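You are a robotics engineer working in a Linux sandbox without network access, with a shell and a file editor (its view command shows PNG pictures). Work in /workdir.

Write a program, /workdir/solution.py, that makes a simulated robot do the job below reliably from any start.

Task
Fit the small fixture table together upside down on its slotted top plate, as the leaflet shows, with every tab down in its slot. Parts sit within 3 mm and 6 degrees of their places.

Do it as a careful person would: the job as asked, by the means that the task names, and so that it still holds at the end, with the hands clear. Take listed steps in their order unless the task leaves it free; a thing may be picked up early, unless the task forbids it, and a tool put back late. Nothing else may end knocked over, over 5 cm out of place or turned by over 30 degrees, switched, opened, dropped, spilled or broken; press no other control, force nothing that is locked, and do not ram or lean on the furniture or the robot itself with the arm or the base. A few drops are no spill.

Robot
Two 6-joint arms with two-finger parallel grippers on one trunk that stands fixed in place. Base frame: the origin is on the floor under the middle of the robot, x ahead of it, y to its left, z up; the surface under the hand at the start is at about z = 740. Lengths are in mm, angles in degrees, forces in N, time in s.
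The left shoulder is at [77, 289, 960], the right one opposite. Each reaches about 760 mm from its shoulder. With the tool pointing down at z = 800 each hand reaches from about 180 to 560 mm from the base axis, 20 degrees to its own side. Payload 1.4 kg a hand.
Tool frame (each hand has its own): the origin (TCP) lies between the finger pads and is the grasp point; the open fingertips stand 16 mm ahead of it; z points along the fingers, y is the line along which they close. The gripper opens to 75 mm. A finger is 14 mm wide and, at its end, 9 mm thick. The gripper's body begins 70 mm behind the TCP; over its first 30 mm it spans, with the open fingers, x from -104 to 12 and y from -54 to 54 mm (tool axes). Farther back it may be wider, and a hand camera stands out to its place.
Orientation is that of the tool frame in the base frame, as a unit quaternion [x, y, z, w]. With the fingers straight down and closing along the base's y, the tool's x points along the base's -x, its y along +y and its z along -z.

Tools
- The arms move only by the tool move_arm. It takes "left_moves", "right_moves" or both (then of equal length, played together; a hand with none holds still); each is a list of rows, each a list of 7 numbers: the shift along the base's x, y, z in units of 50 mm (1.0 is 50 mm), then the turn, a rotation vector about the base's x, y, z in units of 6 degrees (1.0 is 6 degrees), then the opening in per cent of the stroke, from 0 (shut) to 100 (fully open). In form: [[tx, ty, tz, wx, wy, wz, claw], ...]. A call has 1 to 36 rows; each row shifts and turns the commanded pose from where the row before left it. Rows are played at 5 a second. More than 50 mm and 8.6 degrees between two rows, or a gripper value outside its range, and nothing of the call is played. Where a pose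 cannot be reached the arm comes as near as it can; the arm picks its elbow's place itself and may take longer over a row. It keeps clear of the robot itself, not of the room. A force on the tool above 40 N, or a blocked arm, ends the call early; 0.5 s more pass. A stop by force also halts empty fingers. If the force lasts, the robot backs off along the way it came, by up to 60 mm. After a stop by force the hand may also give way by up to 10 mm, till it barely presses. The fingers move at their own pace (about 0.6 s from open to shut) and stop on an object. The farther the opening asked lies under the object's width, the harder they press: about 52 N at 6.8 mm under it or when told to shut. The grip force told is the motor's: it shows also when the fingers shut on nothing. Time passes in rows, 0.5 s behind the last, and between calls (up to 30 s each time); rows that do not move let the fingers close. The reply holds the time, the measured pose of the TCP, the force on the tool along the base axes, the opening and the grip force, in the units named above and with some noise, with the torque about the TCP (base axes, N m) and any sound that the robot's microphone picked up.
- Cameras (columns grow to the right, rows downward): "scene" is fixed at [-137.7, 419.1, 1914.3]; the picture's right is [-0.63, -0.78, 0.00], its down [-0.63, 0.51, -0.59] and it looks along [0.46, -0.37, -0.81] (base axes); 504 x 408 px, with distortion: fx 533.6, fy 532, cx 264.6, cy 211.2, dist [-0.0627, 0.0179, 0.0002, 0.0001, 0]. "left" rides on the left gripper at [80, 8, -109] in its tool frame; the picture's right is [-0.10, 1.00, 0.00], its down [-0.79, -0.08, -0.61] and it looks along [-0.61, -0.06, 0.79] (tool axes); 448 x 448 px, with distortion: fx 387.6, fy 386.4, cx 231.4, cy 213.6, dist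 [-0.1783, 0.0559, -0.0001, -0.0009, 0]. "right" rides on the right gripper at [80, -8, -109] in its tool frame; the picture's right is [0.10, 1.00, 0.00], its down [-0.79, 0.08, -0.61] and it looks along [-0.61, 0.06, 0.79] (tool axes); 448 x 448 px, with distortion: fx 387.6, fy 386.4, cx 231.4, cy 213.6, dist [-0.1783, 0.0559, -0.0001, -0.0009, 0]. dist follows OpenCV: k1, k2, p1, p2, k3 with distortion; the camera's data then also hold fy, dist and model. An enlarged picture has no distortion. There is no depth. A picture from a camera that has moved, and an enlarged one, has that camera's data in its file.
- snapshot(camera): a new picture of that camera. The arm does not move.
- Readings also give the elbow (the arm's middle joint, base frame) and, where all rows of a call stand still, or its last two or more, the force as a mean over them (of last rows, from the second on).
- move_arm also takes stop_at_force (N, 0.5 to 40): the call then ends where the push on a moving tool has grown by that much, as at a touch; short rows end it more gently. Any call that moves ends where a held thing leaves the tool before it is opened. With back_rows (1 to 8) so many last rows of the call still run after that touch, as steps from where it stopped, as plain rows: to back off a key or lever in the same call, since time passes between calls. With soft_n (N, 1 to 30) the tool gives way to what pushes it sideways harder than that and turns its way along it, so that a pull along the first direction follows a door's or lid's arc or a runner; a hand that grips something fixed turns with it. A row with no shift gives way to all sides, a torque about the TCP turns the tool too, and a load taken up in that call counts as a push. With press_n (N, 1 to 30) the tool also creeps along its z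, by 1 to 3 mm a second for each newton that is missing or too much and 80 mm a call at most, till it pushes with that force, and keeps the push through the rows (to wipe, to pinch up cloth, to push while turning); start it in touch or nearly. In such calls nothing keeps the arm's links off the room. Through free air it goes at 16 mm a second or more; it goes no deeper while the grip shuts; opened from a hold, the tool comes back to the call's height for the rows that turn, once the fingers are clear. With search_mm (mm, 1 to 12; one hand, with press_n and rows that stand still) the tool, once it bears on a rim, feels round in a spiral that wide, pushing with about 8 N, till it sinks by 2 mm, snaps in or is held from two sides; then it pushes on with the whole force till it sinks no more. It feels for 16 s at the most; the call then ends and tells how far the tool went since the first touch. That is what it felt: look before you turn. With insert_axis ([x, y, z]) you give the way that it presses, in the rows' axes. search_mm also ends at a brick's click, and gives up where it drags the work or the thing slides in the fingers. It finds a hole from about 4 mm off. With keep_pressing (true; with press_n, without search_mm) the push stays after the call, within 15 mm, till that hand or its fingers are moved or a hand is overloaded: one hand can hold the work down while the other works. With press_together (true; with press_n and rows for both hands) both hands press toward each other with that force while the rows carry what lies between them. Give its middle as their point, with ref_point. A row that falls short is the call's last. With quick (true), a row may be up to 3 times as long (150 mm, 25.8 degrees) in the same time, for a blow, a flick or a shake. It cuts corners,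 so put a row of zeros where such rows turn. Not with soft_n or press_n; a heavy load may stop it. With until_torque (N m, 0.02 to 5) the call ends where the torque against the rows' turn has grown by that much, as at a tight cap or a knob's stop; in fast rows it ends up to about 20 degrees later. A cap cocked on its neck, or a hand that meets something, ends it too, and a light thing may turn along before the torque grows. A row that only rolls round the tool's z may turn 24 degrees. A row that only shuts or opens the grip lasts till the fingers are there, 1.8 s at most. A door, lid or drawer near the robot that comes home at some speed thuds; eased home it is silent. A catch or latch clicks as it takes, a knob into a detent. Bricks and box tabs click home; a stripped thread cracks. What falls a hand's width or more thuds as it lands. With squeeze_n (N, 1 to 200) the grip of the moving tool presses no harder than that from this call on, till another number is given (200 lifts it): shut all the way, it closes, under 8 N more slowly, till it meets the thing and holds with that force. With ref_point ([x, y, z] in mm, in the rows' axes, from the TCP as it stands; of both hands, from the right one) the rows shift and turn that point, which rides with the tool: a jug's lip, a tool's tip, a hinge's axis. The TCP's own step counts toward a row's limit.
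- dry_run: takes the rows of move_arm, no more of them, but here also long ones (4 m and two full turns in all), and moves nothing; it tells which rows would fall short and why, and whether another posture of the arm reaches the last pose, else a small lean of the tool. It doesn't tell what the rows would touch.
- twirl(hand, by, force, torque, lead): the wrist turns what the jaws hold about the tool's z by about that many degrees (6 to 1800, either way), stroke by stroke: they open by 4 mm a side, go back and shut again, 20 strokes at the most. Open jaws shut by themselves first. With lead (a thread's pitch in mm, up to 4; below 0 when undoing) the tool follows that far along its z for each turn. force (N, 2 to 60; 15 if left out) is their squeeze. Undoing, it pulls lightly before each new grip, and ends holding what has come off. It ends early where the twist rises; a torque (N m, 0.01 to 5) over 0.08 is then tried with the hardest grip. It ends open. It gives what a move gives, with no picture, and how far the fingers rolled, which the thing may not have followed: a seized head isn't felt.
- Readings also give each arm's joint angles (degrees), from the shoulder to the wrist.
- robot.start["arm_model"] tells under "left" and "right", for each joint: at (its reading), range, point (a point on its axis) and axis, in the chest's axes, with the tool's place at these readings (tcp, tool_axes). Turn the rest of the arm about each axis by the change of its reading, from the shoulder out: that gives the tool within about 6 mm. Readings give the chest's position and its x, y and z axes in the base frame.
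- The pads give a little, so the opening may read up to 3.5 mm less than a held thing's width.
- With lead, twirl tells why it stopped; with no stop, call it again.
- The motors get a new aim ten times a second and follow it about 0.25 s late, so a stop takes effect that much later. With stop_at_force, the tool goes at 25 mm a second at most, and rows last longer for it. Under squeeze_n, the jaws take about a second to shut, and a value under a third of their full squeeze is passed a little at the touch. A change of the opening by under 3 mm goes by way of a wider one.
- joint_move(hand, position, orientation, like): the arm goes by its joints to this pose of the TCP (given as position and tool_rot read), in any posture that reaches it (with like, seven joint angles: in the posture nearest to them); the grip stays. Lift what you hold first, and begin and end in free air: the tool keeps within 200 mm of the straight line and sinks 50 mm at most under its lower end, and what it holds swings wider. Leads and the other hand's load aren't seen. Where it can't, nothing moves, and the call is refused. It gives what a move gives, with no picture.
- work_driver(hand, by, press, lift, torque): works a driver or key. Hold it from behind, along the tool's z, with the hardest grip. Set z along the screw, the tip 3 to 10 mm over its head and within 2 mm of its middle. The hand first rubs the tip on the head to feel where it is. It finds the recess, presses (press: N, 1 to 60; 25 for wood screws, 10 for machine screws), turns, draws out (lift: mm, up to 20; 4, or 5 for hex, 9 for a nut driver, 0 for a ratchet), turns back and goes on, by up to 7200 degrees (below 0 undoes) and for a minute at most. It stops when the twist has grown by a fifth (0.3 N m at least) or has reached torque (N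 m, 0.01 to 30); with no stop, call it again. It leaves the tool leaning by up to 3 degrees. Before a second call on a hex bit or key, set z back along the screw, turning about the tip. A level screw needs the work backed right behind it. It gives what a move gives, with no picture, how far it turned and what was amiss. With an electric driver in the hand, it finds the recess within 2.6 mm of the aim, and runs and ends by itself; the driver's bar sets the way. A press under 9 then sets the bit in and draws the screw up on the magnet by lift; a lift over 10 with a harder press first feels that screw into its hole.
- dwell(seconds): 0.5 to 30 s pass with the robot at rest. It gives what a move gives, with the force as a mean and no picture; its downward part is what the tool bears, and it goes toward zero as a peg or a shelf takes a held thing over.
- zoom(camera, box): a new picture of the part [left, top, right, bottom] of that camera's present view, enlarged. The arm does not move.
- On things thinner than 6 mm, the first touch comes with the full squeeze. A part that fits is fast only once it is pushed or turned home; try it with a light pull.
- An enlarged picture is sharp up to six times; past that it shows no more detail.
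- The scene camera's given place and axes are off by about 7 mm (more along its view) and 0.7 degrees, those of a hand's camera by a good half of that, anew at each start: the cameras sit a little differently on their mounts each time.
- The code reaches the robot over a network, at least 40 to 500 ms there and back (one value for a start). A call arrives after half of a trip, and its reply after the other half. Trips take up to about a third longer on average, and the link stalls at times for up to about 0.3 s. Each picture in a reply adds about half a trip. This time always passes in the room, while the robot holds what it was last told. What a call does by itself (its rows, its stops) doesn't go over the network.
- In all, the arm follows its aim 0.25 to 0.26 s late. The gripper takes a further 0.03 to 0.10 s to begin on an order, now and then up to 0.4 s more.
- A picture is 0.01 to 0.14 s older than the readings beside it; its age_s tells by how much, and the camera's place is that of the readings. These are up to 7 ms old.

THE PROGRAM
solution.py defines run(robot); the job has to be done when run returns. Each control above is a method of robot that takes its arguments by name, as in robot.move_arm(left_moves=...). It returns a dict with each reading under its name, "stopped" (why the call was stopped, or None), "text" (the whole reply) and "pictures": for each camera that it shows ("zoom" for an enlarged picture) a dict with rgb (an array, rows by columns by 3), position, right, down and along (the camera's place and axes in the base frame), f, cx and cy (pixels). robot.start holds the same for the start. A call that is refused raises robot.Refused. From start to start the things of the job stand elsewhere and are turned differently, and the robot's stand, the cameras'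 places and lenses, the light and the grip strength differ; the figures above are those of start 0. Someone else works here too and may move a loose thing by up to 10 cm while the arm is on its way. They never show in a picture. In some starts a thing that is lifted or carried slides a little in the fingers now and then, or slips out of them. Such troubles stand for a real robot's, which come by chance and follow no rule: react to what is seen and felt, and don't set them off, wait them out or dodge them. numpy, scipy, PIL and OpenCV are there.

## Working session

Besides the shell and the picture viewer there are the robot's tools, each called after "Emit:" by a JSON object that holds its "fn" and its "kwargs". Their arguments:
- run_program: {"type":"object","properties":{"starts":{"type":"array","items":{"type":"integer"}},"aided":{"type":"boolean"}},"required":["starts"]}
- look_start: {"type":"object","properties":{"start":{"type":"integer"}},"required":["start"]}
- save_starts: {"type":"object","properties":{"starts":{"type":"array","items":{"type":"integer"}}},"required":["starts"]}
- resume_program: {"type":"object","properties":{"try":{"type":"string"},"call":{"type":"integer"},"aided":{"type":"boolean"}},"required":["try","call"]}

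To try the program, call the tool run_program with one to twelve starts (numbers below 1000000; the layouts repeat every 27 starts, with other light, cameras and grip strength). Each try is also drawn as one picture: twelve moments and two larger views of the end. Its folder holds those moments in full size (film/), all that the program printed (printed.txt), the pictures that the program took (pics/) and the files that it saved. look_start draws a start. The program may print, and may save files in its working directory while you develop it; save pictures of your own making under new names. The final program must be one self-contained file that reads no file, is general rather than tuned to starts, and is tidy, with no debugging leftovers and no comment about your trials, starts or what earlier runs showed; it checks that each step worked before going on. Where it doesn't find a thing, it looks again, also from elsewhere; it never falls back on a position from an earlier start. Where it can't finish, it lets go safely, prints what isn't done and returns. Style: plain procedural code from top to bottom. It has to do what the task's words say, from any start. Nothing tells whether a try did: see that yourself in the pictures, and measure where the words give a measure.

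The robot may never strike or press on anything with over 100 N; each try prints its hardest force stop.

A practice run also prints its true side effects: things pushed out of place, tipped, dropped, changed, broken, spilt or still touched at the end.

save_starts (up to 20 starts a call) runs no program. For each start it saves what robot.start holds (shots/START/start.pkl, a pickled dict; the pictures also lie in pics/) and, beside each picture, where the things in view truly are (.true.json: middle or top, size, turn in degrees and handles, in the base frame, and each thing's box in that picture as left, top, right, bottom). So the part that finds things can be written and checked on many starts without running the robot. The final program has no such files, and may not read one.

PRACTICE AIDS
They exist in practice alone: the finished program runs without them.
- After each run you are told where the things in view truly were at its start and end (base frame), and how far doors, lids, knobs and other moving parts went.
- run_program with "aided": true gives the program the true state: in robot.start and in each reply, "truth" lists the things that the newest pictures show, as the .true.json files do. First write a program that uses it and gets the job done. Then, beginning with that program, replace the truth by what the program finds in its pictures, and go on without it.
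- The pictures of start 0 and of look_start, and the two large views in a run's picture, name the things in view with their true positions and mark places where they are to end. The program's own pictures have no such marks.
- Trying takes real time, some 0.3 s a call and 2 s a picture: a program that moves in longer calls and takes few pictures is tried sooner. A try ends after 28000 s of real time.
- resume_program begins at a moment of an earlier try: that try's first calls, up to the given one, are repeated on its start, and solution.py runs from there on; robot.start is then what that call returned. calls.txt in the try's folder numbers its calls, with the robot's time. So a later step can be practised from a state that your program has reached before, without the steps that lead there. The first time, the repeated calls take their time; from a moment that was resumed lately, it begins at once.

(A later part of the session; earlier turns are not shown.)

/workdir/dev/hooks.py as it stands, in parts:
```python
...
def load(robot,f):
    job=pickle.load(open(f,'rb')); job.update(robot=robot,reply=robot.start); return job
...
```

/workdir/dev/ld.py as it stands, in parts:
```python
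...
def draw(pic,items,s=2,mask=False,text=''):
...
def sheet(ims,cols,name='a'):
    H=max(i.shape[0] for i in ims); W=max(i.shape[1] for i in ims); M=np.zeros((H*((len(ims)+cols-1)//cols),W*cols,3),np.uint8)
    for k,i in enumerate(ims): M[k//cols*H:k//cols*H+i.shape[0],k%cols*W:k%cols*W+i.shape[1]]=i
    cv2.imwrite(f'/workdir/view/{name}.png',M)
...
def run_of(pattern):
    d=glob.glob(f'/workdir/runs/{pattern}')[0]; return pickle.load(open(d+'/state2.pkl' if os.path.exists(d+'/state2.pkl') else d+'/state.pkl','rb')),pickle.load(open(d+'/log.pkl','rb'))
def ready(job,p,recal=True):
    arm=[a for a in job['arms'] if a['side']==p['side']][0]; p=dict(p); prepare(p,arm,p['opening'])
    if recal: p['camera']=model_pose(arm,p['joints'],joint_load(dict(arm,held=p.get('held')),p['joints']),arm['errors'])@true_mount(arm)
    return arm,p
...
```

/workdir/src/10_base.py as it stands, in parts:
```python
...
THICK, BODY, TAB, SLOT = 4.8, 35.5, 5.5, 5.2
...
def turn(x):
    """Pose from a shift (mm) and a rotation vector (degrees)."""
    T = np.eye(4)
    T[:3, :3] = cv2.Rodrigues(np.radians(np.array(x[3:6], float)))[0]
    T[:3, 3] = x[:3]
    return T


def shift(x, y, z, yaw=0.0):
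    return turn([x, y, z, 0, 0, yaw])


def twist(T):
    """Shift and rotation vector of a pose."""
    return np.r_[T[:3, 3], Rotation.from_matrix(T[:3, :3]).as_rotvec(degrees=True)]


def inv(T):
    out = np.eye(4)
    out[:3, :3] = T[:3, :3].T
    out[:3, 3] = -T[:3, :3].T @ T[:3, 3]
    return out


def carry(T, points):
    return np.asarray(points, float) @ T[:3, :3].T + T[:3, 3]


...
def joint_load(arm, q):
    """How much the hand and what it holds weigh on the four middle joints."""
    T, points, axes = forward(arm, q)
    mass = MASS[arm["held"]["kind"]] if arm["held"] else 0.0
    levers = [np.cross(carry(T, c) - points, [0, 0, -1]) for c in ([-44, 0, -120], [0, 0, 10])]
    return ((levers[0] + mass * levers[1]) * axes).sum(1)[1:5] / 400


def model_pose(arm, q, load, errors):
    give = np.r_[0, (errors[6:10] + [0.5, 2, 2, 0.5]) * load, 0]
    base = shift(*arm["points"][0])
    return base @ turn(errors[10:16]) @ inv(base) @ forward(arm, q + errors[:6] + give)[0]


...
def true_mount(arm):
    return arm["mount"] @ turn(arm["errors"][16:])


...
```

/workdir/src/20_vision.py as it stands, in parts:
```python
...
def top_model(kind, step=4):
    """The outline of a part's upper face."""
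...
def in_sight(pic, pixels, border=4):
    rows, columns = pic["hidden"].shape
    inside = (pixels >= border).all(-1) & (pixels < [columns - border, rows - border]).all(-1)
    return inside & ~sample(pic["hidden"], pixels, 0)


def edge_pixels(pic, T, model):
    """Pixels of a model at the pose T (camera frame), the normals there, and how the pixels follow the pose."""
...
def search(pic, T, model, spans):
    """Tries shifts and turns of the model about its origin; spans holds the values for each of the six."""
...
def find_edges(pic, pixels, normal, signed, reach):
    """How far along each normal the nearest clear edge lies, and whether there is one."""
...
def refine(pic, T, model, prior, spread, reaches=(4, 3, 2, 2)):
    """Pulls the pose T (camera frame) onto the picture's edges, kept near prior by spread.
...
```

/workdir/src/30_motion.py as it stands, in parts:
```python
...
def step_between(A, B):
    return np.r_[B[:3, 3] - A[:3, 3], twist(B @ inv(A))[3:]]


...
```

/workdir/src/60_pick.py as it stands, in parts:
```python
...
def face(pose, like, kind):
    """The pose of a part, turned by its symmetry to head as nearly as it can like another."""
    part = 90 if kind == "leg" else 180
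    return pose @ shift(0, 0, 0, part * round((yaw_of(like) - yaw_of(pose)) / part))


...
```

```bash
cd /workdir && awk '/MOVE  long apron/{f=1} f' runs/026_start16/log.txt | grep -v "above\|----" | cut -c1-120
```

```text
 442.2 MOVE  long apron left (35, 0.0) [458.5 338.7] [508.1  -1.1] seat 
 451.6 inspect #54 long apron 0.95 [ 1. -1.  0.  0.  0.  0.] [-1.8  0.7  1.9 -0.  -0.1 -0.2]
 458.7 grasp  [ 0.5  0.7  0.5 -0.2 -0.  -0.1] 4.3
 458.7 held #55 0.72 99 [-0.  -0.2  0.  -0.  -0.  -0.1]
 465.1 plate #56 0.92 149 [-1.8  0.1 -3.1  0.1  0.3  0.1] [0.1 0.3 0.2]
 465.1 held #56 0.68 94 [ 0. -0.  0. -0.  0.  0.]
 466.1   feel  [ 0.   6.  55.5  0.   0.   0. ] -> [ 1.1  4.4 52.1 -0.4  0.4 -0.1]
 467.5   feel  [-3.5  6.  22.  -3.5  2.2  0. ] -> [-2.1  4.1 20.1 -3.7  2.1  0. ]
 469.9   feel  [-3.5  0.   7.  -3.5  2.2  0. ] -> [-4.4 -2.7  7.  -3.8  2.5 -0.3]
 473.2   feel  [ 2.9  3.   3.  -2.4  2.2  0. ] -> [ 1.5 -1.4  2.8 -3.9  1.7 -0.4]
 476.2   feel  [ 0.   0.   1.   0.  -0.5  0. ] -> [-1.4 -1.2  0.  -0.3  0.1  0.1]
 477.6   feel  [0. 0. 0. 0. 0. 0.] -> [-1.7 -0.3 -0.4 -0.2  0.2  0.2]
 484.8 plate #57 0.96 347 [ 2.4 -0.5  0.9  0.2 -0.2 -0.1] [0.1 0.1 0.2]
 484.8 MOVE  long apron left (20, 0.0) [456.5 292.1] [356.2   2.8] seat 
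 490.1 inspect #58 long apron 0.99 [2.  1.5 0.  0.  0.  0.6] [-2.1 -0.1  1.9 -0.  -0.1  0. ]
 496.9 grasp  [-0.2  0.8 -0.   0.2  0.2 -0.1] 4.5
 496.9 held #59 0.66 85 [-0.  -0.1  0.  -0.   0.  -0.1]
 503.7 plate #60 0.99 181 [-2.3 -1.2 -1.9  0.   0.1 -0.1] [0.1 0.3 0.4]
 503.7 held #60 0.74 95 [ 0.  -0.   0.  -0.   0.   0.1]
 504.8   feel  [ 0.  -6.  55.5  0.   0.   0. ] -> [ 0.2 -5.7 55.4 -0.   0.1  0.3]
 506.2   feel  [-3.5 -6.  22.   3.5  2.2  0. ] -> [-3.  -7.4 22.2  3.4  1.8  0.2]
 508.6   feel  [-3.5  0.   7.   3.5  2.2  0. ] -> [-3.8  2.1  8.6  3.9  2.4 -0.1]
 511.8   feel  [ 2.3 -3.   3.   2.4  2.2  0. ] -> [ 0.1 -1.8  5.3  2.8  2.3 -0.2]
 515.1   feel  [ 0.   0.   1.   0.  -0.5  0. ] -> [-1.7  1.5  2.3  0.3  0.1 -0.4]
 517.3   feel  [0.  0.  1.  2.1 0.  0. ] -> [-0.9 -1.   2.1  1.4  0.2  0.1]
 518.7   feel  [0. 0. 0. 0. 0. 0.] -> [-2.1  0.2  1.9  0.7  0.6  0.1]
 522.4   feel  [0. 0. 0. 0. 0. 0.] -> [-0.4 -0.5  2.7  0.3  0.1 -0.4]
 526.0   feel  [0. 0. 0. 0. 0. 0.] -> [-0.5 -0.7  2.2  0.2 -0.  -0.2]
 528.9   feel  [ 0.  -6.  55.5  0.   0.   0. ] -> [-2.2 -6.6 48.6 -0.4  0.3 -0.2]
 528.9 plate #61 0.96 164 [-0.5 -1.2 -1.2 -0.1  0.1 -0.1] [0.1 0.4 0.4]
 528.9 held #61 0.78 101 [-0.   0.   0.  -0.   0.   0.1]
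 529.9   feel  [ 0.  -6.  55.5  0.   0.   0. ] -> [-2.  -7.2 49.  -0.5  0.4 -0. ]
 531.3   feel  [ 3.5 -6.  22.   3.5 -2.2  0. ] -> [ 3.1 -4.7 23.5  3.3 -2.2 -0.3]
 533.8   feel  [ 3.5  0.   7.   3.5 -2.2  0. ] -> [ 2.9  2.6  7.7  4.3 -1.8  0.1]
 537.0   feel  [-1.4 -3.   3.   2.4 -2.2  0. ] -> [ 1.7  1.7  7.   3.9 -1.9  0.2]
 540.0   feel  [0.  0.  1.  0.  0.5 0. ] -> [ 1.8  2.6  6.1  0.4 -0.1  0.7]
 542.3   feel  [0.  0.  1.  2.1 0.  0. ] -> [ 4.1 -1.7  5.9  2.2 -0.4 -1.1]
 543.7   feel  [0. 0. 0. 0. 0. 0.] -> [ 2.3  0.8  5.8  0.6 -0.2 -0.3]
 547.4   feel  [0. 0. 0. 0. 0. 0.] -> [ 2.9 -1.2  5.9  0.1 -0.6 -0. ]
 551.1   feel  [0. 0. 0. 0. 0. 0.] -> [ 2.8  0.4  6.4  0.6 -0.5  0. ]
 554.0   feel  [ 0.  -6.  55.5  0.   0.   0. ] -> [-1.2 -8.4 48.7 -0.5  0.1 -0.1]
 554.0 plate #62 1.00 165 [ 0.2  0.  -1.5 -0.1  0.1 -0.1] [0.1 0.4 0.4]
 554.0 held #62 0.74 96 [-0.   0.   0.  -0.   0.   0.1]
 555.0   feel  [ 0.  -6.  55.5  0.   0.   0. ] -> [-1.1 -8.4 49.1 -0.4  0.2  0.1]
 556.4   feel  [ 3.5 -6.  22.   3.5 -2.2  0. ] -> [ 3.6 -7.  20.6  3.5 -2.1 -0.3]
 558.9   feel  [ 3.5  0.   7.   3.5 -2.2  0. ] -> [ 0.9  2.3  7.7  4.1 -1.8  0.3]
 562.1   feel  [ 0.6 -3.   3.   2.4 -2.2  0. ] -> [ 0.7  1.4  6.8  4.  -1.7  0.2]
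 565.1   feel  [0.  0.  1.  0.  0.5 0. ] -> [ 0.8  2.3  6.9  0.2 -0.2  1. ]
 567.3   feel  [0.  0.  1.  2.1 0.  0. ] -> [ 2.9 -1.3  5.9  1.9 -0.6 -0.4]
 568.7   feel  [0. 0. 0. 0. 0. 0.] -> [ 1.4  0.6  5.8  0.7 -0.4 -0. ]
 572.5   feel  [0. 0. 0. 0. 0. 0.] -> [ 2.3 -2.   6.6  0.2 -0.5  0. ]
 575.3   feel  [ 0.  -6.  55.5  0.   0.   0. ] -> [-0.3 -8.6 48.9 -0.6  0.   0.1]
 575.3 plate #63 0.99 163 [ 0.9  1.  -1.7 -0.1  0.2  0.2] [0.1 0.3 0.4]
 575.3 held #63 0.73 94 [ 0.  0.  0. -0.  0. -0.]
 576.4   feel  [ 0.  -6.  55.5  0.   0.   0. ] -> [-0.1 -9.1 49.2 -0.7  0.1 -0. ]
 577.9   feel  [-3.5 -6.  22.   3.5  2.2  0. ] -> [-3.6 -7.4 22.6  3.4  2.   0.2]
 580.3   feel  [-3.5  0.   7.   3.5  2.2  0. ] -> [-3.3  2.2  9.4  4.3  2.2 -0. ]
 583.6   feel  [ 1.8 -3.   3.   2.4  2.2  0. ] -> [ 0.4 -2.   5.6  2.6  1.9  0.2]
 586.6   feel  [ 0.   0.   1.   0.  -0.5  0. ] -> [-0.9  0.7  2.3  0.5  0.1 -0.3]
 588.8   feel  [0.  0.  1.  2.1 0.  0. ] -> [-0.2 -1.7  2.   1.4 -0.1  0.4]
 590.2   feel  [0. 0. 0. 0. 0. 0.] -> [-1.6 -0.5  2.1  0.7  0.5  0.3]
 593.9   feel  [0. 0. 0. 0. 0. 0.] -> [-0.2 -0.8  2.7  0.4  0.1 -0.1]
 597.5   feel  [0. 0. 0. 0. 0. 0.] -> [-0.6 -1.2  1.8  0.   0.1 -0.2]
 600.4   feel  [ 0.  -6.  55.5  0.   0.   0. ] -> [-1.7 -7.  49.4 -0.3  0.6 -0.2]
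 600.4 plate #64 0.96 164 [-0.9 -1.  -1.3 -0.1  0.1 -0.1] [0.1 0.4 0.4]
 600.4 held #64 0.75 97 [-0. -0.  0. -0.  0. -0.]
 601.4   feel  [ 0.  -6.  55.5  0.   0.   0. ] -> [-1.8 -7.1 49.6 -0.5  0.5 -0.1]
 602.9   feel  [-3.5 -6.  22.   3.5  2.2  0. ] -> [-2.9 -6.6 24.3  3.4  2.2 -0. ]
 605.3   feel  [-3.5  0.   7.   3.5  2.2  0. ] -> [-3.2  2.3  6.2  4.2  2.3  0. ]
 608.5   feel  [ 1.7 -3.   3.   2.4  2.2  0. ] -> [-0.5 -1.1  5.   2.9  2.   0.1]
 611.6   feel  [ 0.   0.   1.   0.  -0.5  0. ] -> [-2.2  1.7  2.1  0.5  0.1 -0.1]
 613.8   feel  [0.  0.  1.  2.1 0.  0. ] -> [-1.2 -0.7  1.3  1.6 -0.   0.5]
 615.3   feel  [0. 0. 0. 0. 0. 0.] -> [-2.6  0.3  1.4  0.8  0.6  0.4]
 618.9   feel  [0. 0. 0. 0. 0. 0.] -> [-2.1  0.1  1.6  0.5  0.4 -0.1]
 622.6   feel  [0. 0. 0. 0. 0. 0.] -> [-1.4 -0.1  1.6  0.6  0.1 -0. ]
 629.7 plate #65 0.98 307 [ 3.   1.6  1.5  0.  -0.1  0.2] [0.1 0.2 0.3]
 629.7 MOVE  leg right (20, 0.0) [ 350.5 -390.4] [ 246. -400.]  
 649.9 inspect #66 leg 0.98 [ 0.8 -0.6  0.   0.   0.   0.4] [-0.  -0.   1.3 -0.  -0.1  0. ]
 657.1 grasp  [-0.3  0.5  0.1 -0.  -0.2 -0.1] 31.2
 657.1 held #67 0.84 91 [ 0.7  0.4  0.6  0.1 -0.3 -0.1]
 665.0   feel  [0. 0. 0. 0. 0. 0.] -> [-4.8  2.4  1.6  0.6  1.  -0.3]
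 668.8 MOVE  short apron right (35, 0.0) [ 477.9 -388.1] [436.2 115.9] seat 
 673.8 inspect #68 short apron 1.00 [0. 0. 0. 0. 0. 0.] [-1.1 -0.3  1.6  0.  -0.1  0.2]
 680.8 grasp  [-0.9  0.8 -0.4  0.2 -0.1 -0. ] 4.2
 680.8 held #69 0.78 84 [-0.   0.8  0.   0.   0.   0.2]
 690.2 plate #70 0.92 111 [-0.3 -2.9 -0.7 -0.   0.3 -0.2] [0.3 0.1 0.3]
 690.2 held #70 0.74 80 [ 0.  -0.1  0.   0.   0.   0.1]
 691.4   feel  [ 0.   6.  55.5  0.   0.   0. ] -> [-2.2  6.  52.1  0.1  0.6 -0.1]
 692.8   feel  [-3.5  6.  22.  -3.5  3.5  0. ] -> [-3.1  8.1 23.7 -3.2  3.3 -0.1]
 695.3   feel  [-3.5  0.   7.  -3.5  3.5  0. ] -> [-8.3 -0.6  4.6 -3.7  4.   0.3]
 698.5   feel  [ 5.   3.   3.  -2.4  3.5  0. ] -> [ 0.2  0.3  1.9 -3.6  3.7 -0.1]
 701.5   feel  [ 0.   0.   1.   0.  -0.5  0. ] -> [-2.1 -0.5 -2.4 -0.   0.1  0.4]
 702.9   feel  [0. 0. 0. 0. 0. 0.] -> [-2.8 -0.2 -4.3 -0.1  0.5  0.3]
 709.8 plate #71 0.93 232 [-1.5  3.6  1.1  0.2  0.2  0.2] [0.2 0.1 0.3]
 709.8 MOVE  short apron right (12, 0.0) [ 478.1 -348. ] [ 427.6 -115.3] seat 
 716.2 inspect #72 short apron 1.00 [ 2. -1.  0.  0.  0.  0.] [-1.9 -0.2  1.8  0.  -0.1  0. ]
 722.7 grasp  [-0.5 -0.   0.1 -0.2 -0.1 -0.1] 4.2
 722.7 held #73 0.72 75 [ 0.   0.4 -0.  -0.  -0.   0.1]
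 728.6 plate #74 0.93 154 [ 0.4 -2.5 -0.1 -0.2  0.1  0. ] [0.2 0.1 0.3]
 728.6 held #74 0.79 82 [ 0.  -0.1  0.  -0.  -0.  -0.2]
 729.7   feel  [ 0.  -6.  55.5  0.   0.   0. ] -> [-0.6 -4.8 55.   0.3 -0.1  0. ]
 731.1   feel  [-3.5 -6.  22.   3.5  3.5  0. ] -> [-2.9 -6.3 22.4  3.2  3.  -0.1]
 733.5   feel  [-3.5  0.   7.   3.5  3.5  0. ] -> [-4.8  1.9  6.   3.9  4.  -0.1]
 736.8   feel  [ 3.3 -3.   3.   2.4  3.5  0. ] -> [ 0.5 -2.   3.9  2.8  4.   0.1]
 739.8   feel  [ 0.   0.   1.   0.  -0.5  0. ] -> [-1.3  1.9 -0.4  0.7  0.1 -0.2]
 741.2   feel  [0. 0. 0. 0. 0. 0.] -> [-1.2  0.4 -1.1  0.3  0.3 -0.2]
 747.7 plate #75 0.97 236 [ 0.7  1.4  1.5 -0.   0.   0.1] [0.2 0.1 0.3]
 747.7 MOVE  leg left (20, 0.0) [ 281.9 -119.6] [491.9  95.6] seat 
 766.6 inspect #76 leg 0.97 [ 1.4 -1.1  0.   0.   0.  -0.1] [-0.  0.  0. -0. -0.  0.]
 773.1 grasp  [-1.2  0.3  0.3  0.   0.2  0.2] 31.2
 773.1 held #77 0.64 69 [ 0.4 -0.3  0.1  0.  -0.2  0.1]
 779.4 plate #78 0.96 66 [-1.2  1.1 -1.8  0.2 -0.  -0. ] [0.3 0.2 0.4]
 779.4 held #78 0.72 78 [-0.5  0.   0.3  0.  -0.1 -0. ]
 781.1   feel  [-3.5 -3.5 47.5 -4.   4.   0. ] -> [-2.6 -4.4 47.3 -4.2  3.6  0.2]
 783.0   feel  [-3.5 -3.5 34.5 -4.   4.   0. ] -> [-5.  -2.9 35.1 -3.7  4.4  0.2]
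 784.9   feel  [ 2.   2.  32.5 -4.   4.   0. ] -> [ 2.9  5.  23.9 -3.1  4.3  0.1]
 786.5   feel  [ 1.  1. 26. -0.  0.  0.] -> [ 3.   3.8 14.5  0.4  0.5  0.3]
 790.1   feel  [0. 0. 0. 0. 0. 0.] -> [ 0.5  0.4 -0.8  0.2 -0.1 -0.1]
 791.3   feel  [0. 0. 0. 0. 0. 0.] -> [-0.2 -1.3 -1.4  0.   0.1 -0.2]
 797.4 plate #79 0.96 149 [ 0.7 -1.6  0.2  0.1 -0.1  0.1] [0.2 0.1 0.3]
 797.4 MOVE  leg right (20, 0.0) [ 242.7 -398.6] [485.8 -99.6] seat 
 810.4 inspect #80 leg 1.00 [-0.4  1.9  0.   0.   0.   0.3] [-0.  -0.   0.6 -0.  -0.1 -0. ]
 817.0 grasp  [-0.2  0.1  0.3  0.1 -0.2  0.1] 31.1
 817.0 held #81 0.69 75 [-0.   0.3  2.1 -0.  -0.4  0. ]
 824.5 plate #82 0.96 64 [-0.4 -1.2 -0.6 -0.1 -0.   0.2] [0.3 0.1 0.4]
 824.5 held #82 0.75 81 [ 0.   0.1 -0.1  0.   0.1 -0.1]
 826.2   feel  [-3.5  3.5 47.5  4.   4.   0. ] -> [-1.7  3.  47.4  3.9  3.5 -0.1]
 828.0   feel  [-3.5  3.5 34.5  4.   4.   0. ] -> [-7.   1.4 34.4  3.6  4.7  0. ]
 830.0   feel  [ 2.  -2.  32.5  4.   4.   0. ] -> [ 1.2 -7.  26.9  3.   4.5 -0.4]
 831.6   feel  [ 1. -1. 26.  0.  0.  0.] -> [ 0.5 -5.3 14.  -0.3  1.1 -0.5]
 835.2   feel  [0. 0. 0. 0. 0. 0.] -> [-0.2 -1.9 -1.5  0.   0.3 -0.3]
 836.4   feel  [0. 0. 0. 0. 0. 0.] -> [-1.6 -0.9 -2.3 -0.1  0.7 -0.2]
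 842.5 plate #83 0.91 141 [ 0.4  2.   0.7  0.   0.  -0.3] [0.2 0.1 0.4]
 842.5 MOVE  leg right (20, 0.0) [ 338.1 -232.8] [377.1  99.2] seat 
 849.7 inspect #84 leg 0.96 [-1.   0.4  0.   0.   0.  -0. ] [-0.  -0.   0.3 -0.  -0.1 -0. ]
 856.3 grasp  [ 0.1  0.3 -0.2 -0.1 -0.2 -0. ] 31.4
 856.3 held #85 0.76 82 [ 0.   0.5  0.8 -0.  -0.3 -0.1]
 863.0 plate #86 0.98 45 [-0.7 -0.2 -1.7  0.   0.1 -0.1] [0.2 0.4 0.6]
 863.0 held #86 0.73 79 [ 0.2  0.  -0.2 -0.   0.2 -0. ]
 864.7   feel  [-3.5 -3.5 47.5 -4.   4.   0. ] -> [-1.6 -4.3 52.3 -4.5  3.4 -0. ]
 866.7   feel  [-3.5 -3.5 34.5 -4.   4.   0. ] -> [-6.5 -2.9 35.3 -3.7  4.3 -0.2]
 868.7   feel  [ 2.   2.  32.5 -4.   4.   0. ] -> [ 3.8  6.9 27.9 -2.9  3.8  0.2]
 870.3   feel  [ 1.  1. 26. -0.  0.  0.] -> [ 0.8  4.5 15.6  0.4  0.7  0.4]
 873.9   feel  [0.  0.  0.6 0.  0.  0. ] -> [-0.5  1.1 -0.8 -0.1  0.1 -0.2]
 875.1   feel  [0. 0. 0. 0. 0. 0.] -> [-2.   0.6 -2.   0.1  0.4 -0.1]
 881.2 plate #87 0.98 88 [ 2.1  0.7 -0.5 -0.2  0.  -0. ] [0.2 0.3 0.6]
 881.2 MOVE  leg right (20, 0.0) [ 274.4 -319.2] [372.4 -94.9] seat 
 887.4 inspect #88 leg 1.00 [ 0.4 -0.5  0.   0.   0.   0.1] [-0.  -0.   0.1 -0.  -0.1  0. ]
 894.7 grasp  [-0.1  0.3 -0.3  0.1  0.1  0.1] 31.0
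 894.7 held #89 0.81 87 [-0.1  0.5  1.9 -0.  -0.3 -0. ]
 901.0 plate #90 0.96 187 [-1.6 -3.1 -0.8 -0.2  0.2  0.1] [0.2 0.1 0.3]
 901.0 held #90 0.71 77 [-0.2 -0.1  0.1 -0.  -0.  -0. ]
 902.7   feel  [ 3.5  3.5 47.5  4.  -4.   0. ] -> [ 5.2  2.9 45.3  3.7 -4.1 -0.1]
 904.5   feel  [ 3.5  3.5 34.5  4.  -4.   0. ] -> [-3.8 -0.  29.6  3.4 -3.3  0.2]
 906.5   feel  [-2.  -2.  32.5  4.  -4.   0. ] -> [-4.2 -3.5 26.3  3.6 -3.5 -0. ]
 908.1   feel  [-1. -1. 26.  0. -0.  0.] -> [-4.8 -2.4 21.9  0.3  0.3 -0.2]
 911.8   feel  [0.  0.  6.9 0.  0.  0. ] -> [-0.8  0.7  1.6  0.2 -0.4 -0.2]
 913.0   feel  [0. 0. 0. 0. 0. 0.] -> [-1.2  1.  -1.5  0.3 -0.1 -0. ]
 919.1 plate #91 0.98 256 [0.4 2.6 1.3 0.  0.2 0.1] [0.2 0.2 0.3]
```

```bash
cd /workdir && tail -8 runs/026_start4/log.txt | cut -c1-130; tail -22 runs/026_start0/log.txt | cut -c1-130; tail -14 runs/026_start2/log.txt | cut -c1-130
```

```text
 295.3 MOVE  cross rib right (35, 0.0) [ 491.  -214.8] [441.4 130.4] seat 
 309.3 inspect #36 cross rib 1.00 [0. 0. 0. 0. 0. 0.] [-1.  -0.3  1.4  0.  -0.   0.1]
 315.9 above  [ 1.3  0.6  4.   0.2 -0.2 -0.3]
 318.4 grasp  [-0.1  0.7  0.6  0.1  0.1 -0.2] 4.2
 318.4 held #37 0.79 79 [ 0.   0.4  0.   0.   0.  -0.3]
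 325.6 plate? #38 0.88 15 [ 0.8 -4.  -2.2  0.   0.  -0.3] [0.7 0.4 0.6]
 325.6 plate? #38 0.88 15 [ 0.7 -3.9 -2.1 -0.   0.  -0.4] [0.7 0.4 0.7]
MISHAP the plate is not where it was
 309.5   feel  [0. 0. 0. 0. 0. 0.] -> [ 3.5  3.9  4.9  0.9 -0.8  0.1]
 313.3   feel  [0. 0. 0. 0. 0. 0.] -> [ 3.1  2.   5.4  0.7 -0.8 -0.1]
 317.0   feel  [0. 0. 0. 0. 0. 0.] -> [ 2.1  0.4  5.   0.3 -0.9 -0.4]
 320.1   feel  [ 0.  -0.  55.5  0.   0.   0. ] -> [ 0.8 -2.3 46.7 -0.5 -0.2 -0.1]
 320.1 plate #38 0.78 111 [-0.6 -0.7 -1.2  0.1  0.1 -0. ] [0.2 0.2 0.3]
 320.1 held #38 0.65 77 [-0.  0. -0.  0.  0.  0.]
 321.5   feel  [ 0.  -0.  55.5  0.   0.   0. ] -> [ 0.6 -2.1 46.5 -0.5 -0.2 -0.1]
 323.1   feel  [-3.5 -3.5 19.  -3.5  2.2  0. ] -> [-2.8 -5.3 18.1 -3.5  2.2  0. ]
 325.1   feel  [-3.5 -3.5  7.  -3.5  2.2  0. ] -> [-3.9 -4.   9.  -3.5  2.2 -0.2]
 328.5   feel  [ 2.4  3.5  3.  -2.4  2.2  0. ] -> [ 0.3 -0.4  5.4 -3.8  1.7 -0.5]
 331.7   feel  [ 0.   0.   1.   2.1 -0.5  0. ] -> [-1.3 -2.7 -0.9  1.4 -0.2  0.6]
 333.4   feel  [0. 0. 0. 0. 0. 0.] -> [-1.3 -1.9 -0.6 -0.4 -0.   0.3]
 340.6 plate #39 0.93 274 [ 1.1  2.  -0.3  0.1 -0.2  0.1] [0.1 0.1 0.3]
---- call 131
 340.6 MOVE  cross rib right (35, 0.0) [ 550.2 -233. ] [504.   73.3] seat 
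 353.8 inspect #40 cross rib 1.00 [1. 0. 0. 0. 0. 0.] [-0.7  0.   0.8  0.  -0.  -0.3]
 359.8 above  [-0.9 -0.1  4.1  0.2 -0.2 -0.2]
 362.0 grasp  [ 0.1  0.3  0.2  0.1 -0.2  0.1] 4.2
 362.0 held #41 0.79 79 [0.  0.2 0.  0.  0.  0.2]
 368.2 plate? #42 1.00 24 [ 0.1 -3.5 -2.4 -0.1  0.  -0.1] [0.6 0.3 0.6]
 368.2 plate? #42 1.00 24 [ 0.1 -3.5 -2.3 -0.1  0.  -0.1] [0.6 0.3 0.6]
MISHAP the plate is not where it was
 502.7   feel  [0.  0.  1.  0.  0.5 0. ] -> [-2.2  1.4  1.9 -0.   0.2  0.6]
 504.9   feel  [0.  0.  1.  2.1 0.  0. ] -> [ 1.2 -1.4  2.   1.3 -0.6 -0.2]
 506.3   feel  [0. 0. 0. 0. 0. 0.] -> [-0.4 -1.2  1.7  0.3  0.  -0.2]
 514.0 plate #60 0.98 334 [ 2.1  1.4  1.4  0.1 -0.2  0.1] [0.1 0.1 0.3]
---- call 227
 514.0 MOVE  short apron right (42, 0.0) [ 444.3 -279.4] [380.1 180.9] seat 
 524.8 inspect #61 short apron 0.99 [ 1. -1.  0.  0.  0.  0.] [-1.8  0.1  1.8  0.  -0.1 -0.2]
 530.5 above  [-1.1 -0.1  2.8  0.2  0.2  0.2]
 532.4 grasp  [ 0.9  0.6  0.6  0.3 -0.2  0.1] 4.5
 532.4 held #62 0.82 89 [-0.   0.4  0.1  0.   0.   0.2]
 539.2 plate #63 0.94 102 [ 1.  -4.8 -2.5 -0.2 -0.  -0.1] [0.5 0.1 0.3]
 539.2 held #63 0.80 86 [-0.  -0.   0.   0.   0.   0.1]
 540.6   feel  [ 0.   6.  55.5  0.   0.   0. ] -> [-1.9  1.3 46.4 -1.   0.4 -0.3]
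MISHAP a pose is out of the right arm's reach
```

```bash
cd /workdir && cat > /tmp/v.py <<'E'
exec(open('/workdir/dev/ld.py').read())
def one(run,n):
    L=pickle.load(open(glob.glob(f'/workdir/runs/{run}')[0]+'/log.pkl','rb')); col={'plate':(0,255,255),'plate?':(255,0,255)}
    return draw(L[n],[(px,col.get(t,(0,0,255))) for t,px in L[n].get('marks',[])],1.3,text=run+' '+str(n))
sheet([one('026_start4',38),one('026_start0',42),one('026_start16',60),one('026_start16',65),one('026_start16',78),one('026_start16',86),one('026_start16',87),one('026_start16',91),one('026_start16',70)],3)
E
python /tmp/v.py; grep -n "feel\|plate\|MOVE" runs/026_start4/log.txt | cut -c1-110 | head -60
```

```text
3: 164.8 MOVE  long rib left (20, 0.0) [457.4 252.5] [478.1  50.4] seat 
8: 223.0 plate #30 1.00 248 [-2.6 -0.6 -2.6  0.1  0.3 -0.1] [0.1 0.1 0.2]
10: 225.1   feel  [ 0.   0.  55.5  0.   0.   0. ] -> [-0.4  0.4 56.3  0.2  0.2  0.2]
11: 226.9   feel  [-3.5 -3.5 19.  -3.5  2.2  0. ] -> [-3.7 -4.7 18.9 -3.3  2.  -0. ]
12: 229.1   feel  [-3.5 -3.5  7.  -3.5  2.2  0. ] -> [-3.5 -4.5  8.2 -3.9  2.2 -0.3]
13: 232.7   feel  [ 2.   4.   3.  -2.4  2.2  0. ] -> [-0.4  0.4  3.7 -4.   1.9 -0.2]
14: 236.1   feel  [ 0.   0.   1.   2.1 -0.5  0. ] -> [-1.4 -0.2 -0.1  1.9  0.1  0.1]
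15: 237.9   feel  [0. 0. 0. 0. 0. 0.] -> [-2.1  0.2 -0.6 -0.1  0.3  0.1]
16: 246.6 plate #31 1.00 372 [ 2.9  0.9  0.5  0.1 -0.1  0. ] [0.1 0.1 0.2]
18: 246.6 MOVE  long rib left (20, 0.0) [458.4 298.3] [401.1  52.3] seat 
23: 271.5 plate #34 0.99 146 [-2.4 -0.5 -1.8  0.1  0.3 -0. ] [0.2 0.2 0.3]
25: 273.4   feel  [ 0.  -0.  55.5  0.   0.   0. ] -> [-0.8 -0.1 56.4  0.2  0.1 -0.1]
26: 275.2   feel  [-3.5 -3.5 19.  -3.5  2.2  0. ] -> [-4.4 -5.8 18.1 -3.8  2.4 -0.1]
27: 277.4   feel  [-3.5 -3.5  7.  -3.5  2.2  0. ] -> [-4.2 -3.4  7.9 -3.5  2.1 -0. ]
28: 281.1   feel  [ 2.7  2.9  3.  -2.4  2.2  0. ] -> [ 0.7  0.4  1.4 -3.5  1.3 -0.2]
29: 284.5   feel  [ 0.   0.   1.   2.1 -0.5  0. ] -> [-2.3  0.8  1.   2.3  0.7  0.2]
30: 286.3   feel  [0. 0. 0. 0. 0. 0.] -> [-2.3  1.1  0.1  0.9  1.   0. ]
31: 295.3 plate #35 1.00 329 [ 2.5  0.6  0.4  0.1 -0.2  0.1] [0.1 0.1 0.2]
33: 295.3 MOVE  cross rib right (35, 0.0) [ 491.  -214.8] [441.4 130.4] seat 
38: 325.6 plate? #38 0.88 15 [ 0.8 -4.  -2.2  0.   0.  -0.3] [0.7 0.4 0.6]
39: 325.6 plate? #38 0.88 15 [ 0.7 -3.9 -2.1 -0.   0.  -0.4] [0.7 0.4 0.7]
40:MISHAP the plate is not where it was
```

View /workdir/view/a.png

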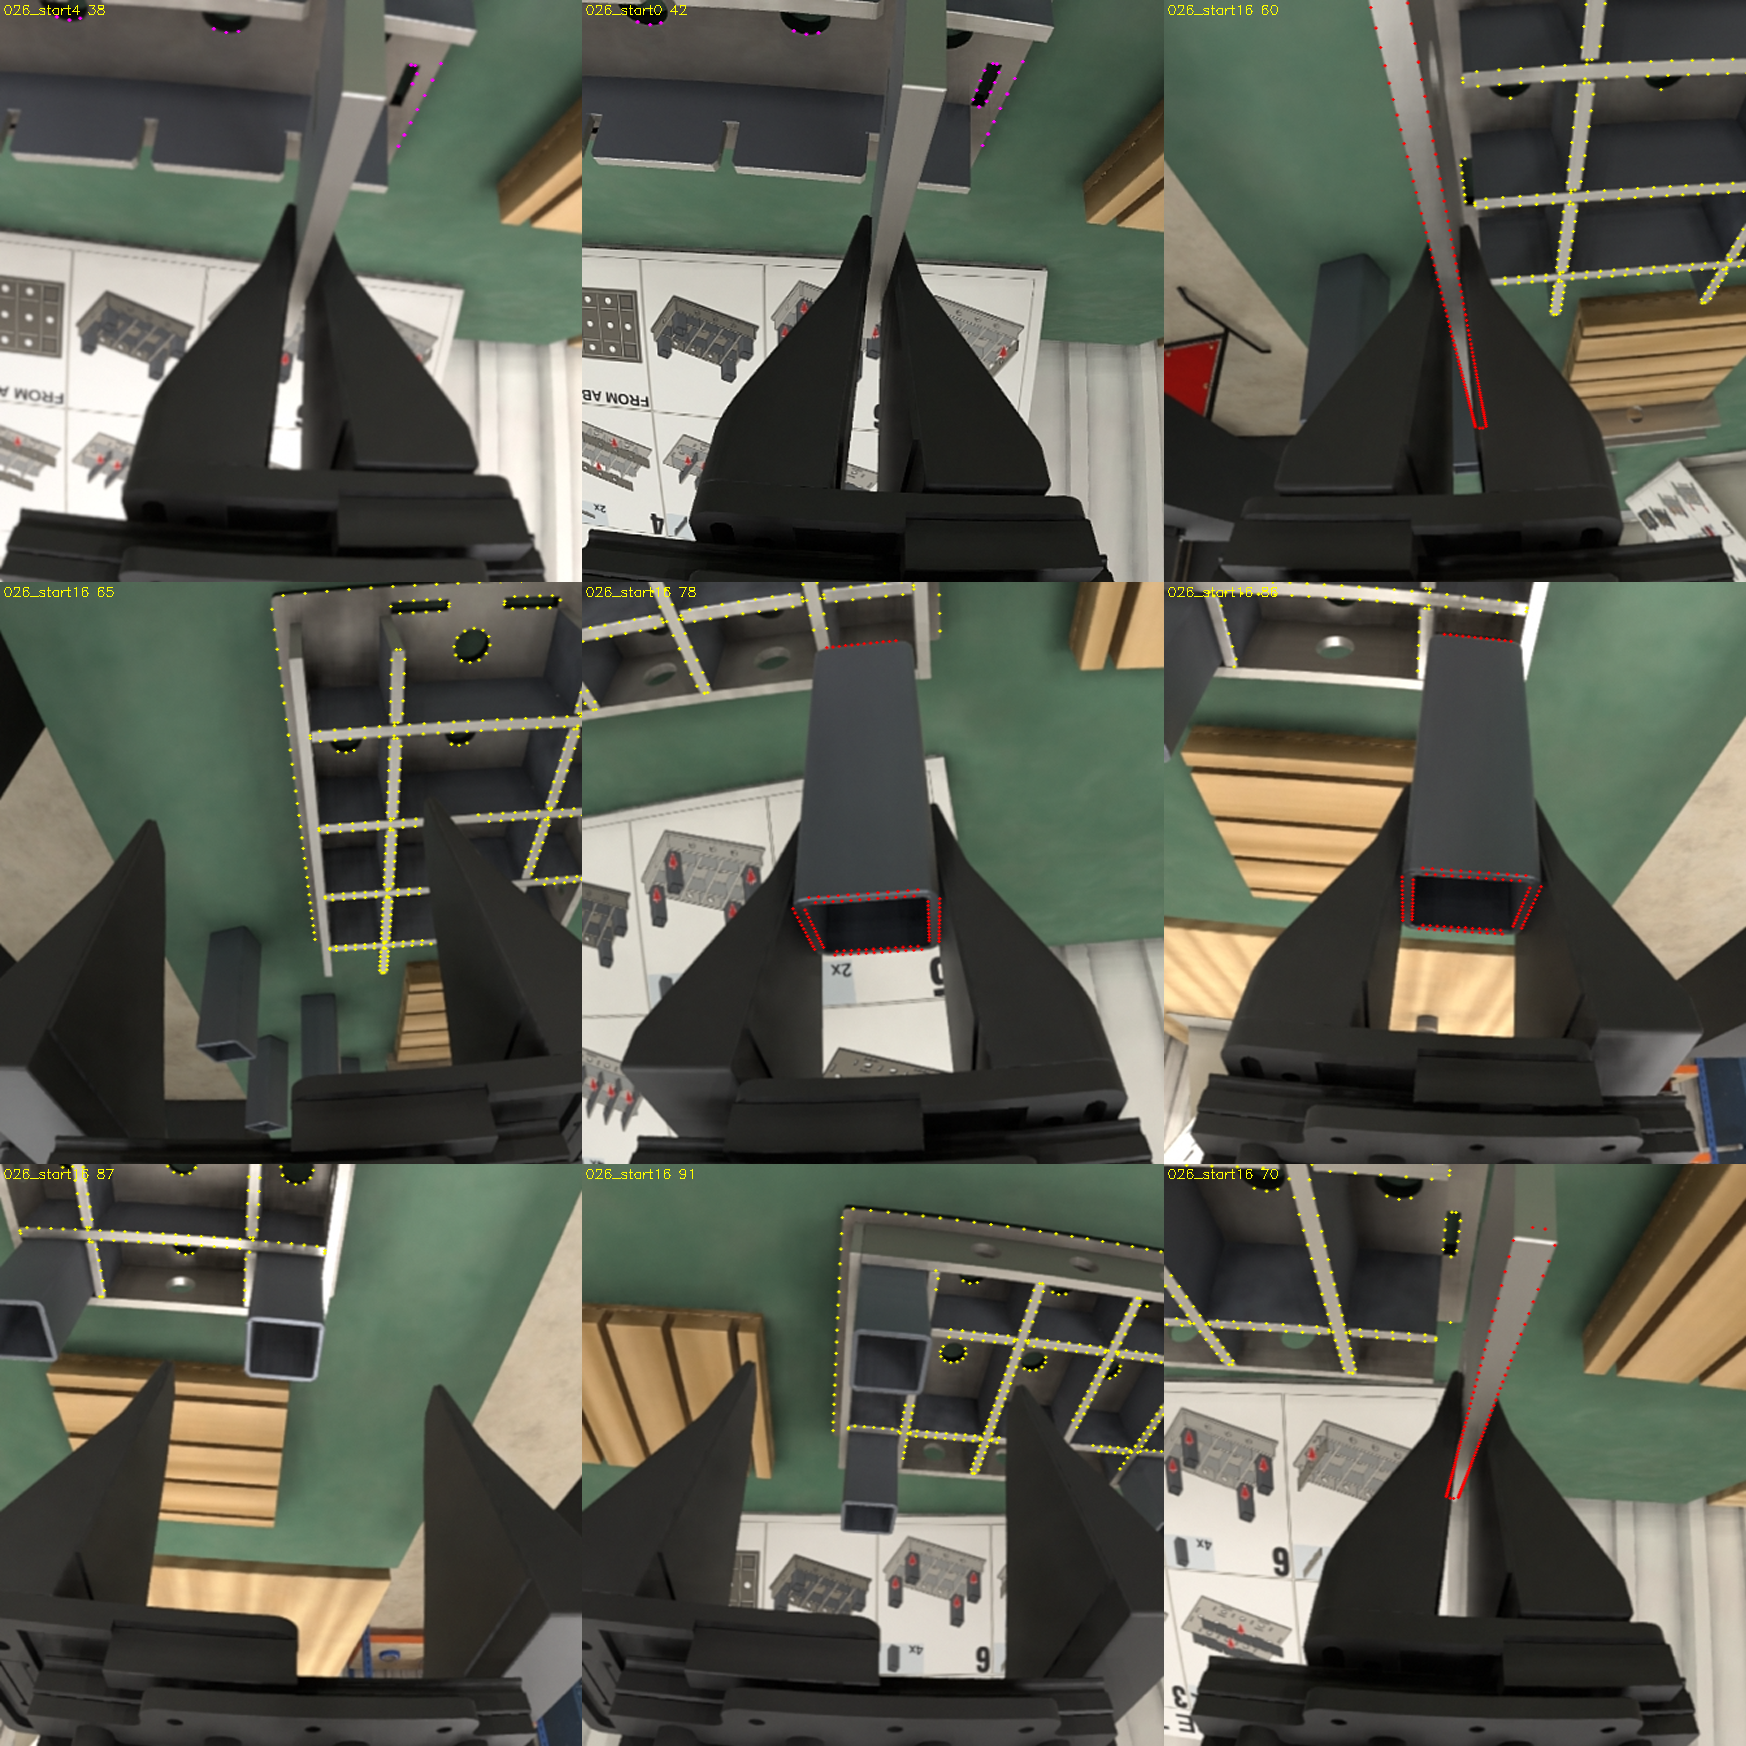

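```bash
cd /workdir && cat > /tmp/v.py <<'E'
exec(open('/workdir/dev/ld.py').read())
import re
for run in ('026_start16','026_start2','025_start16'):
    d=f'/workdir/runs/{run}'; L=pickle.load(open(d+'/log.pkl','rb')); lines=open(d+'/log.txt').read().split('\n')
    for i,l in enumerate(lines):
        if l.startswith('---- call') and ' plate #' in lines[i-1]:
            n=int(re.search(r'#(\d+)',lines[i-1]).group(1)); job=pickle.load(open(d+'/states/%s.pkl'%l.split()[-1],'rb'))
            arm,p=ready(job,L[n]); kind,seat=job['fitted'][-1]
            T=face(job['plate']@seat,p['camera']@inv(true_mount(arm))@shift(0,0,0,180)@turn([0,0,0,180,0,0]),kind)
            model=top_model(kind); pr=inv(p['camera'])@T
            s,share,c,db=refine(p,pr,model,pr,[5,5,5,.2,.3,3],(2,2,2))
            px,nm,_=edge_pixels(p,pr,model); ok=in_sight(p,px); miss,f=find_edges(p,px[ok],nm[ok],model[ok,9],2)
            m=model[ok]; sc=np.linalg.norm(carry(pr,m[:,:3]),axis=1)/p['f']; lg=np.abs(m[:,3])>.5
            print(run[3:],n,kind,'%.2f'%share,twist(inv(pr)@s),'width %.2f'%(THICK-2*np.mean((miss*sc)[f&lg])), 'ends',np.round((-miss*sc)[f&~lg&(np.abs(m[:,0])>60)],1))
E
python /tmp/v.py
```

```text
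_start16 31 long rib 0.98 [ 1.09 -0.01 -0.8   0.   -0.16 -0.16] width 4.60 ends [-0.6 -0.6  0.4  0.4 -0.2 -0.3  0.3  0.3  1.2  1.1  0.7  0.7]
_start16 35 long rib 0.98 [ 0.79 -0.4  -0.5   0.   -0.18  0.06] width 4.65 ends [-0.5 -0.4  0.2  0.2 -0.   0.1  0.3  0.4  1.2  1.   0.7  0.7]
_start16 39 cross rib 1.00 [-0.53 -0.15  1.    0.    0.11 -0.04] width 5.18 ends [-0.1 -0.   0.2  0.1]
_start16 43 cross rib 1.00 [-0.5  -0.06  0.96  0.    0.11 -0.07] width 5.17 ends [-0.1 -0.   0.1  0.1]
_start16 47 cross rib 1.00 [-0.55 -0.14  1.05  0.    0.12 -0.06] width 5.20 ends [-0.  -0.1  0.2  0.1]
_start16 51 cross rib 1.00 [-0.56 -0.18  0.96  0.    0.11 -0.03] width 5.22 ends [0.  0.  0.1 0. ]
_start16 57 long apron 1.00 [-1.   -0.06  1.74 -0.    0.18  0.01] width 5.22 ends [ 0.  -0.   0.3  0.3]
_start16 65 long apron 1.00 [-0.63  0.15  1.61 -0.    0.19 -0.04] width 5.26 ends [-0.3 -0.3  0.3  0.3]
_start16 71 short apron 1.00 [-1.03 -0.32  1.57  0.    0.11 -0.08] width 5.23 ends [-0.2 -0.2  0.4  0.4]
_start16 75 short apron 0.99 [-0.51  0.14  0.87  0.    0.1  -0.23] width 5.11 ends [-0.   0.   0.1  0. ]
_start16 79 leg 1.00 [ 0.92 -0.68 -0.39  0.   -0.06 -0.07] width 4.41 ends []
_start16 83 leg 1.00 [ 0.44 -0.41 -1.35 -0.01 -0.03  0.22] width 4.45 ends []
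_start16 87 leg 1.00 [ 0.33 -0.24  0.44  0.   -0.04 -0.33] width 4.29 ends []
_start2 31 long rib 1.00 [ 1.3  -0.41 -1.01  0.   -0.17  0.13] width 4.51 ends [-0.6 -0.6  0.5  0.5 -0.2 -0.2  0.3  0.4  0.6  0.5  0.7  0.7]
_start2 35 long rib 0.96 [ 0.79 -0.17 -0.72  0.   -0.15  0.01] width 4.61 ends [-0.4 -0.4  0.2  0.2  0.1  0.1  0.1  0.2  1.3  1.2  0.4  0.4]
_start2 39 cross rib 1.00 [-0.65 -0.13  1.09  0.    0.08 -0.15] width 5.08 ends [0.  0.1 0.2 0.2]
_start2 43 cross rib 1.00 [-0.96 -0.18  1.22  0.    0.11 -0.08] width 5.15 ends [-0.  -0.   0.2  0.1]
_start2 47 cross rib 1.00 [-0.35 -0.09  0.83  0.    0.09 -0.09] width 5.09 ends [-0.1 -0.1  0.2  0.2]
_start2 51 cross rib 1.00 [-0.09 -0.04  0.51  0.    0.08 -0.04] width 5.04 ends [-0.2 -0.2  0.1  0.1]
_start2 55 long apron 1.00 [-0.84 -0.19  1.66 -0.    0.19 -0.01] width 5.26 ends [-0.2 -0.2  0.2  0.3]
_start2 60 long apron 0.99 [-0.87  0.23  1.83 -0.    0.18 -0.05] width 5.36 ends [-0.2 -0.2  0.3  0.3]
_start16 31 long rib 0.98 [ 0.94  0.05 -0.61  0.   -0.17  0.01] width 4.57 ends [-0.5 -0.5  0.3  0.4 -0.2 -0.2  0.2  0.3  1.4  1.3  0.5  0.5]
_start16 35 long rib 0.98 [ 1.03 -0.39 -0.56  0.   -0.17  0.09] width 4.67 ends [-0.7 -0.6  0.4  0.5 -0.2 -0.2  0.4  0.4  1.3  1.2  0.7  0.7]
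_start16 39 cross rib 1.00 [-0.52 -0.17  1.    0.    0.11 -0.02] width 5.18 ends [-0.  -0.   0.2  0.1]
_start16 43 cross rib 1.00 [-0.34 -0.09  0.86  0.    0.11  0.04] width 5.16 ends [-0.2 -0.2  0.2  0.1]
_start16 47 cross rib 1.00 [-0.39 -0.17  0.92  0.01  0.11 -0.06] width 5.20 ends [-0.1 -0.2  0.1  0.2]
_start16 51 cross rib 1.00 [-0.61 -0.19  1.06  0.    0.11  0.01] width 5.21 ends [0.  0.  0.1 0.1]
```

```bash
cd /workdir && cat > /tmp/v.py <<'E'
exec(open('/workdir/dev/ld.py').read())
import re
# effect of part's mass in the model vs what the picture corrected
for run in ('026_start16','026_start2','026_start4'):
    d=f'/workdir/runs/{run}'; job,L=run_of(run); lines=open(d+'/log.txt').read().split('\n')
    first=pickle.load(open(d+'/states/58.pkl','rb'))['plate']; done=False
    for i,l in enumerate(lines):
        if l.startswith('---- call'): st=pickle.load(open(d+'/states/%s.pkl'%l.split()[-1],'rb')); done=False
        if ' plate #' in l and not done:
            done=True; n=int(re.search(r'#(\d+)',l).group(1)); arm,p=ready(job,L[n]); q=p['joints']
            A=model_pose(arm,q,joint_load(dict(arm,held=p['held']),q),arm['errors']); B=model_pose(arm,q,joint_load(dict(arm,held=None),q),arm['errors'])
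            c=np.array([float(x) for x in re.search(r'\[(.*?)\]',l).group(1).split()])
            print(run[4:],p['held']['kind'],'model',step_between(B,A)[:5],'corr',c[:5])
E
python /tmp/v.py
```

```text
start16 long rib model [-1.49  1.34 -2.82  0.33  0.37] corr [-3.  -0.  -2.5  0.   0.2]
start16 long rib model [-1.51  1.14 -3.45  0.32  0.44] corr [-3.   1.1 -2.9  0.1  0.2]
start16 cross rib model [-1.   -0.77 -1.57 -0.18  0.24] corr [-1.7 -2.1 -1.3  0.1  0. ]
start16 cross rib model [-1.09 -0.68 -1.4  -0.15  0.24] corr [-1.  -1.9 -0.8 -0.1  0.2]
start16 cross rib model [-1.02 -0.97 -1.87 -0.23  0.25] corr [-0.3 -2.5 -1.4 -0.2  0.2]
start16 cross rib model [-0.86 -0.95 -2.   -0.25  0.24] corr [ 0.5 -1.6 -0.7 -0.1  0.1]
start16 long apron model [-1.65  1.08 -3.96  0.32  0.5 ] corr [-1.8  0.1 -3.1  0.1  0.3]
start16 long apron model [-1.37  1.4  -2.44  0.33  0.32] corr [-2.3 -1.2 -1.9  0.   0.1]
start16 short apron model [-0.94 -1.24 -2.58 -0.32  0.27] corr [-0.3 -2.9 -0.7 -0.   0.3]
start16 short apron model [-1.21 -0.61 -1.38 -0.13  0.26] corr [ 0.4 -2.5 -0.1 -0.2  0.1]
start16 leg model [-1.09  0.55 -2.22  0.16  0.33] corr [-1.2  1.1 -1.8  0.2 -0. ]
start16 leg model [-1.18 -0.61 -1.87 -0.15  0.31] corr [-0.4 -1.2 -0.6 -0.1 -0. ]
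start16 leg model [-0.73 -0.97 -1.98 -0.27  0.22] corr [-0.7 -0.2 -1.7  0.   0.1]
start16 leg model [-1.13 -0.81 -1.45 -0.18  0.26] corr [-1.6 -3.1 -0.8 -0.2  0.2]
start2 long rib model [-1.91  1.23 -3.29  0.31  0.5 ] corr [-3.2  0.1 -2.7  0.2  0.2]
start2 long rib model [-1.75  1.41 -2.62  0.33  0.43] corr [-4.2 -1.2 -2.3  0.   0. ]
start2 cross rib model [-0.79 -1.02 -2.4  -0.29  0.24] corr [-1.3 -1.6 -1.7 -0.1  0.1]
start2 cross rib model [-0.8  -1.33 -3.06 -0.39  0.25] corr [ 2.1 -3.9 -2.4 -0.4  0.2]
start2 cross rib model [-0.9  -0.99 -2.14 -0.26  0.25] corr [ 0.2 -2.  -1.5 -0.2  0.2]
start2 cross rib model [-1.13 -1.1  -2.04 -0.26  0.28] corr [-0.3 -2.  -0.8 -0.3  0.2]
start2 long apron model [-1.85  1.08 -3.68  0.29  0.53] corr [-4.1  0.9 -3.1  0.2  0.1]
start2 long apron model [-1.55  1.51 -2.25  0.34  0.36] corr [-2.2 -0.3 -1.8 -0.1  0. ]
start2 short apron model [-0.72 -1.55 -3.7  -0.48  0.25] corr [ 1.  -4.8 -2.5 -0.2 -0. ]
start4 long rib model [-1.58  0.95 -3.2   0.25  0.44] corr [-2.6 -0.6 -2.6  0.1  0.3]
start4 long rib model [-1.53  1.1  -2.56  0.26  0.38] corr [-2.4 -0.5 -1.8  0.1  0.3]
```

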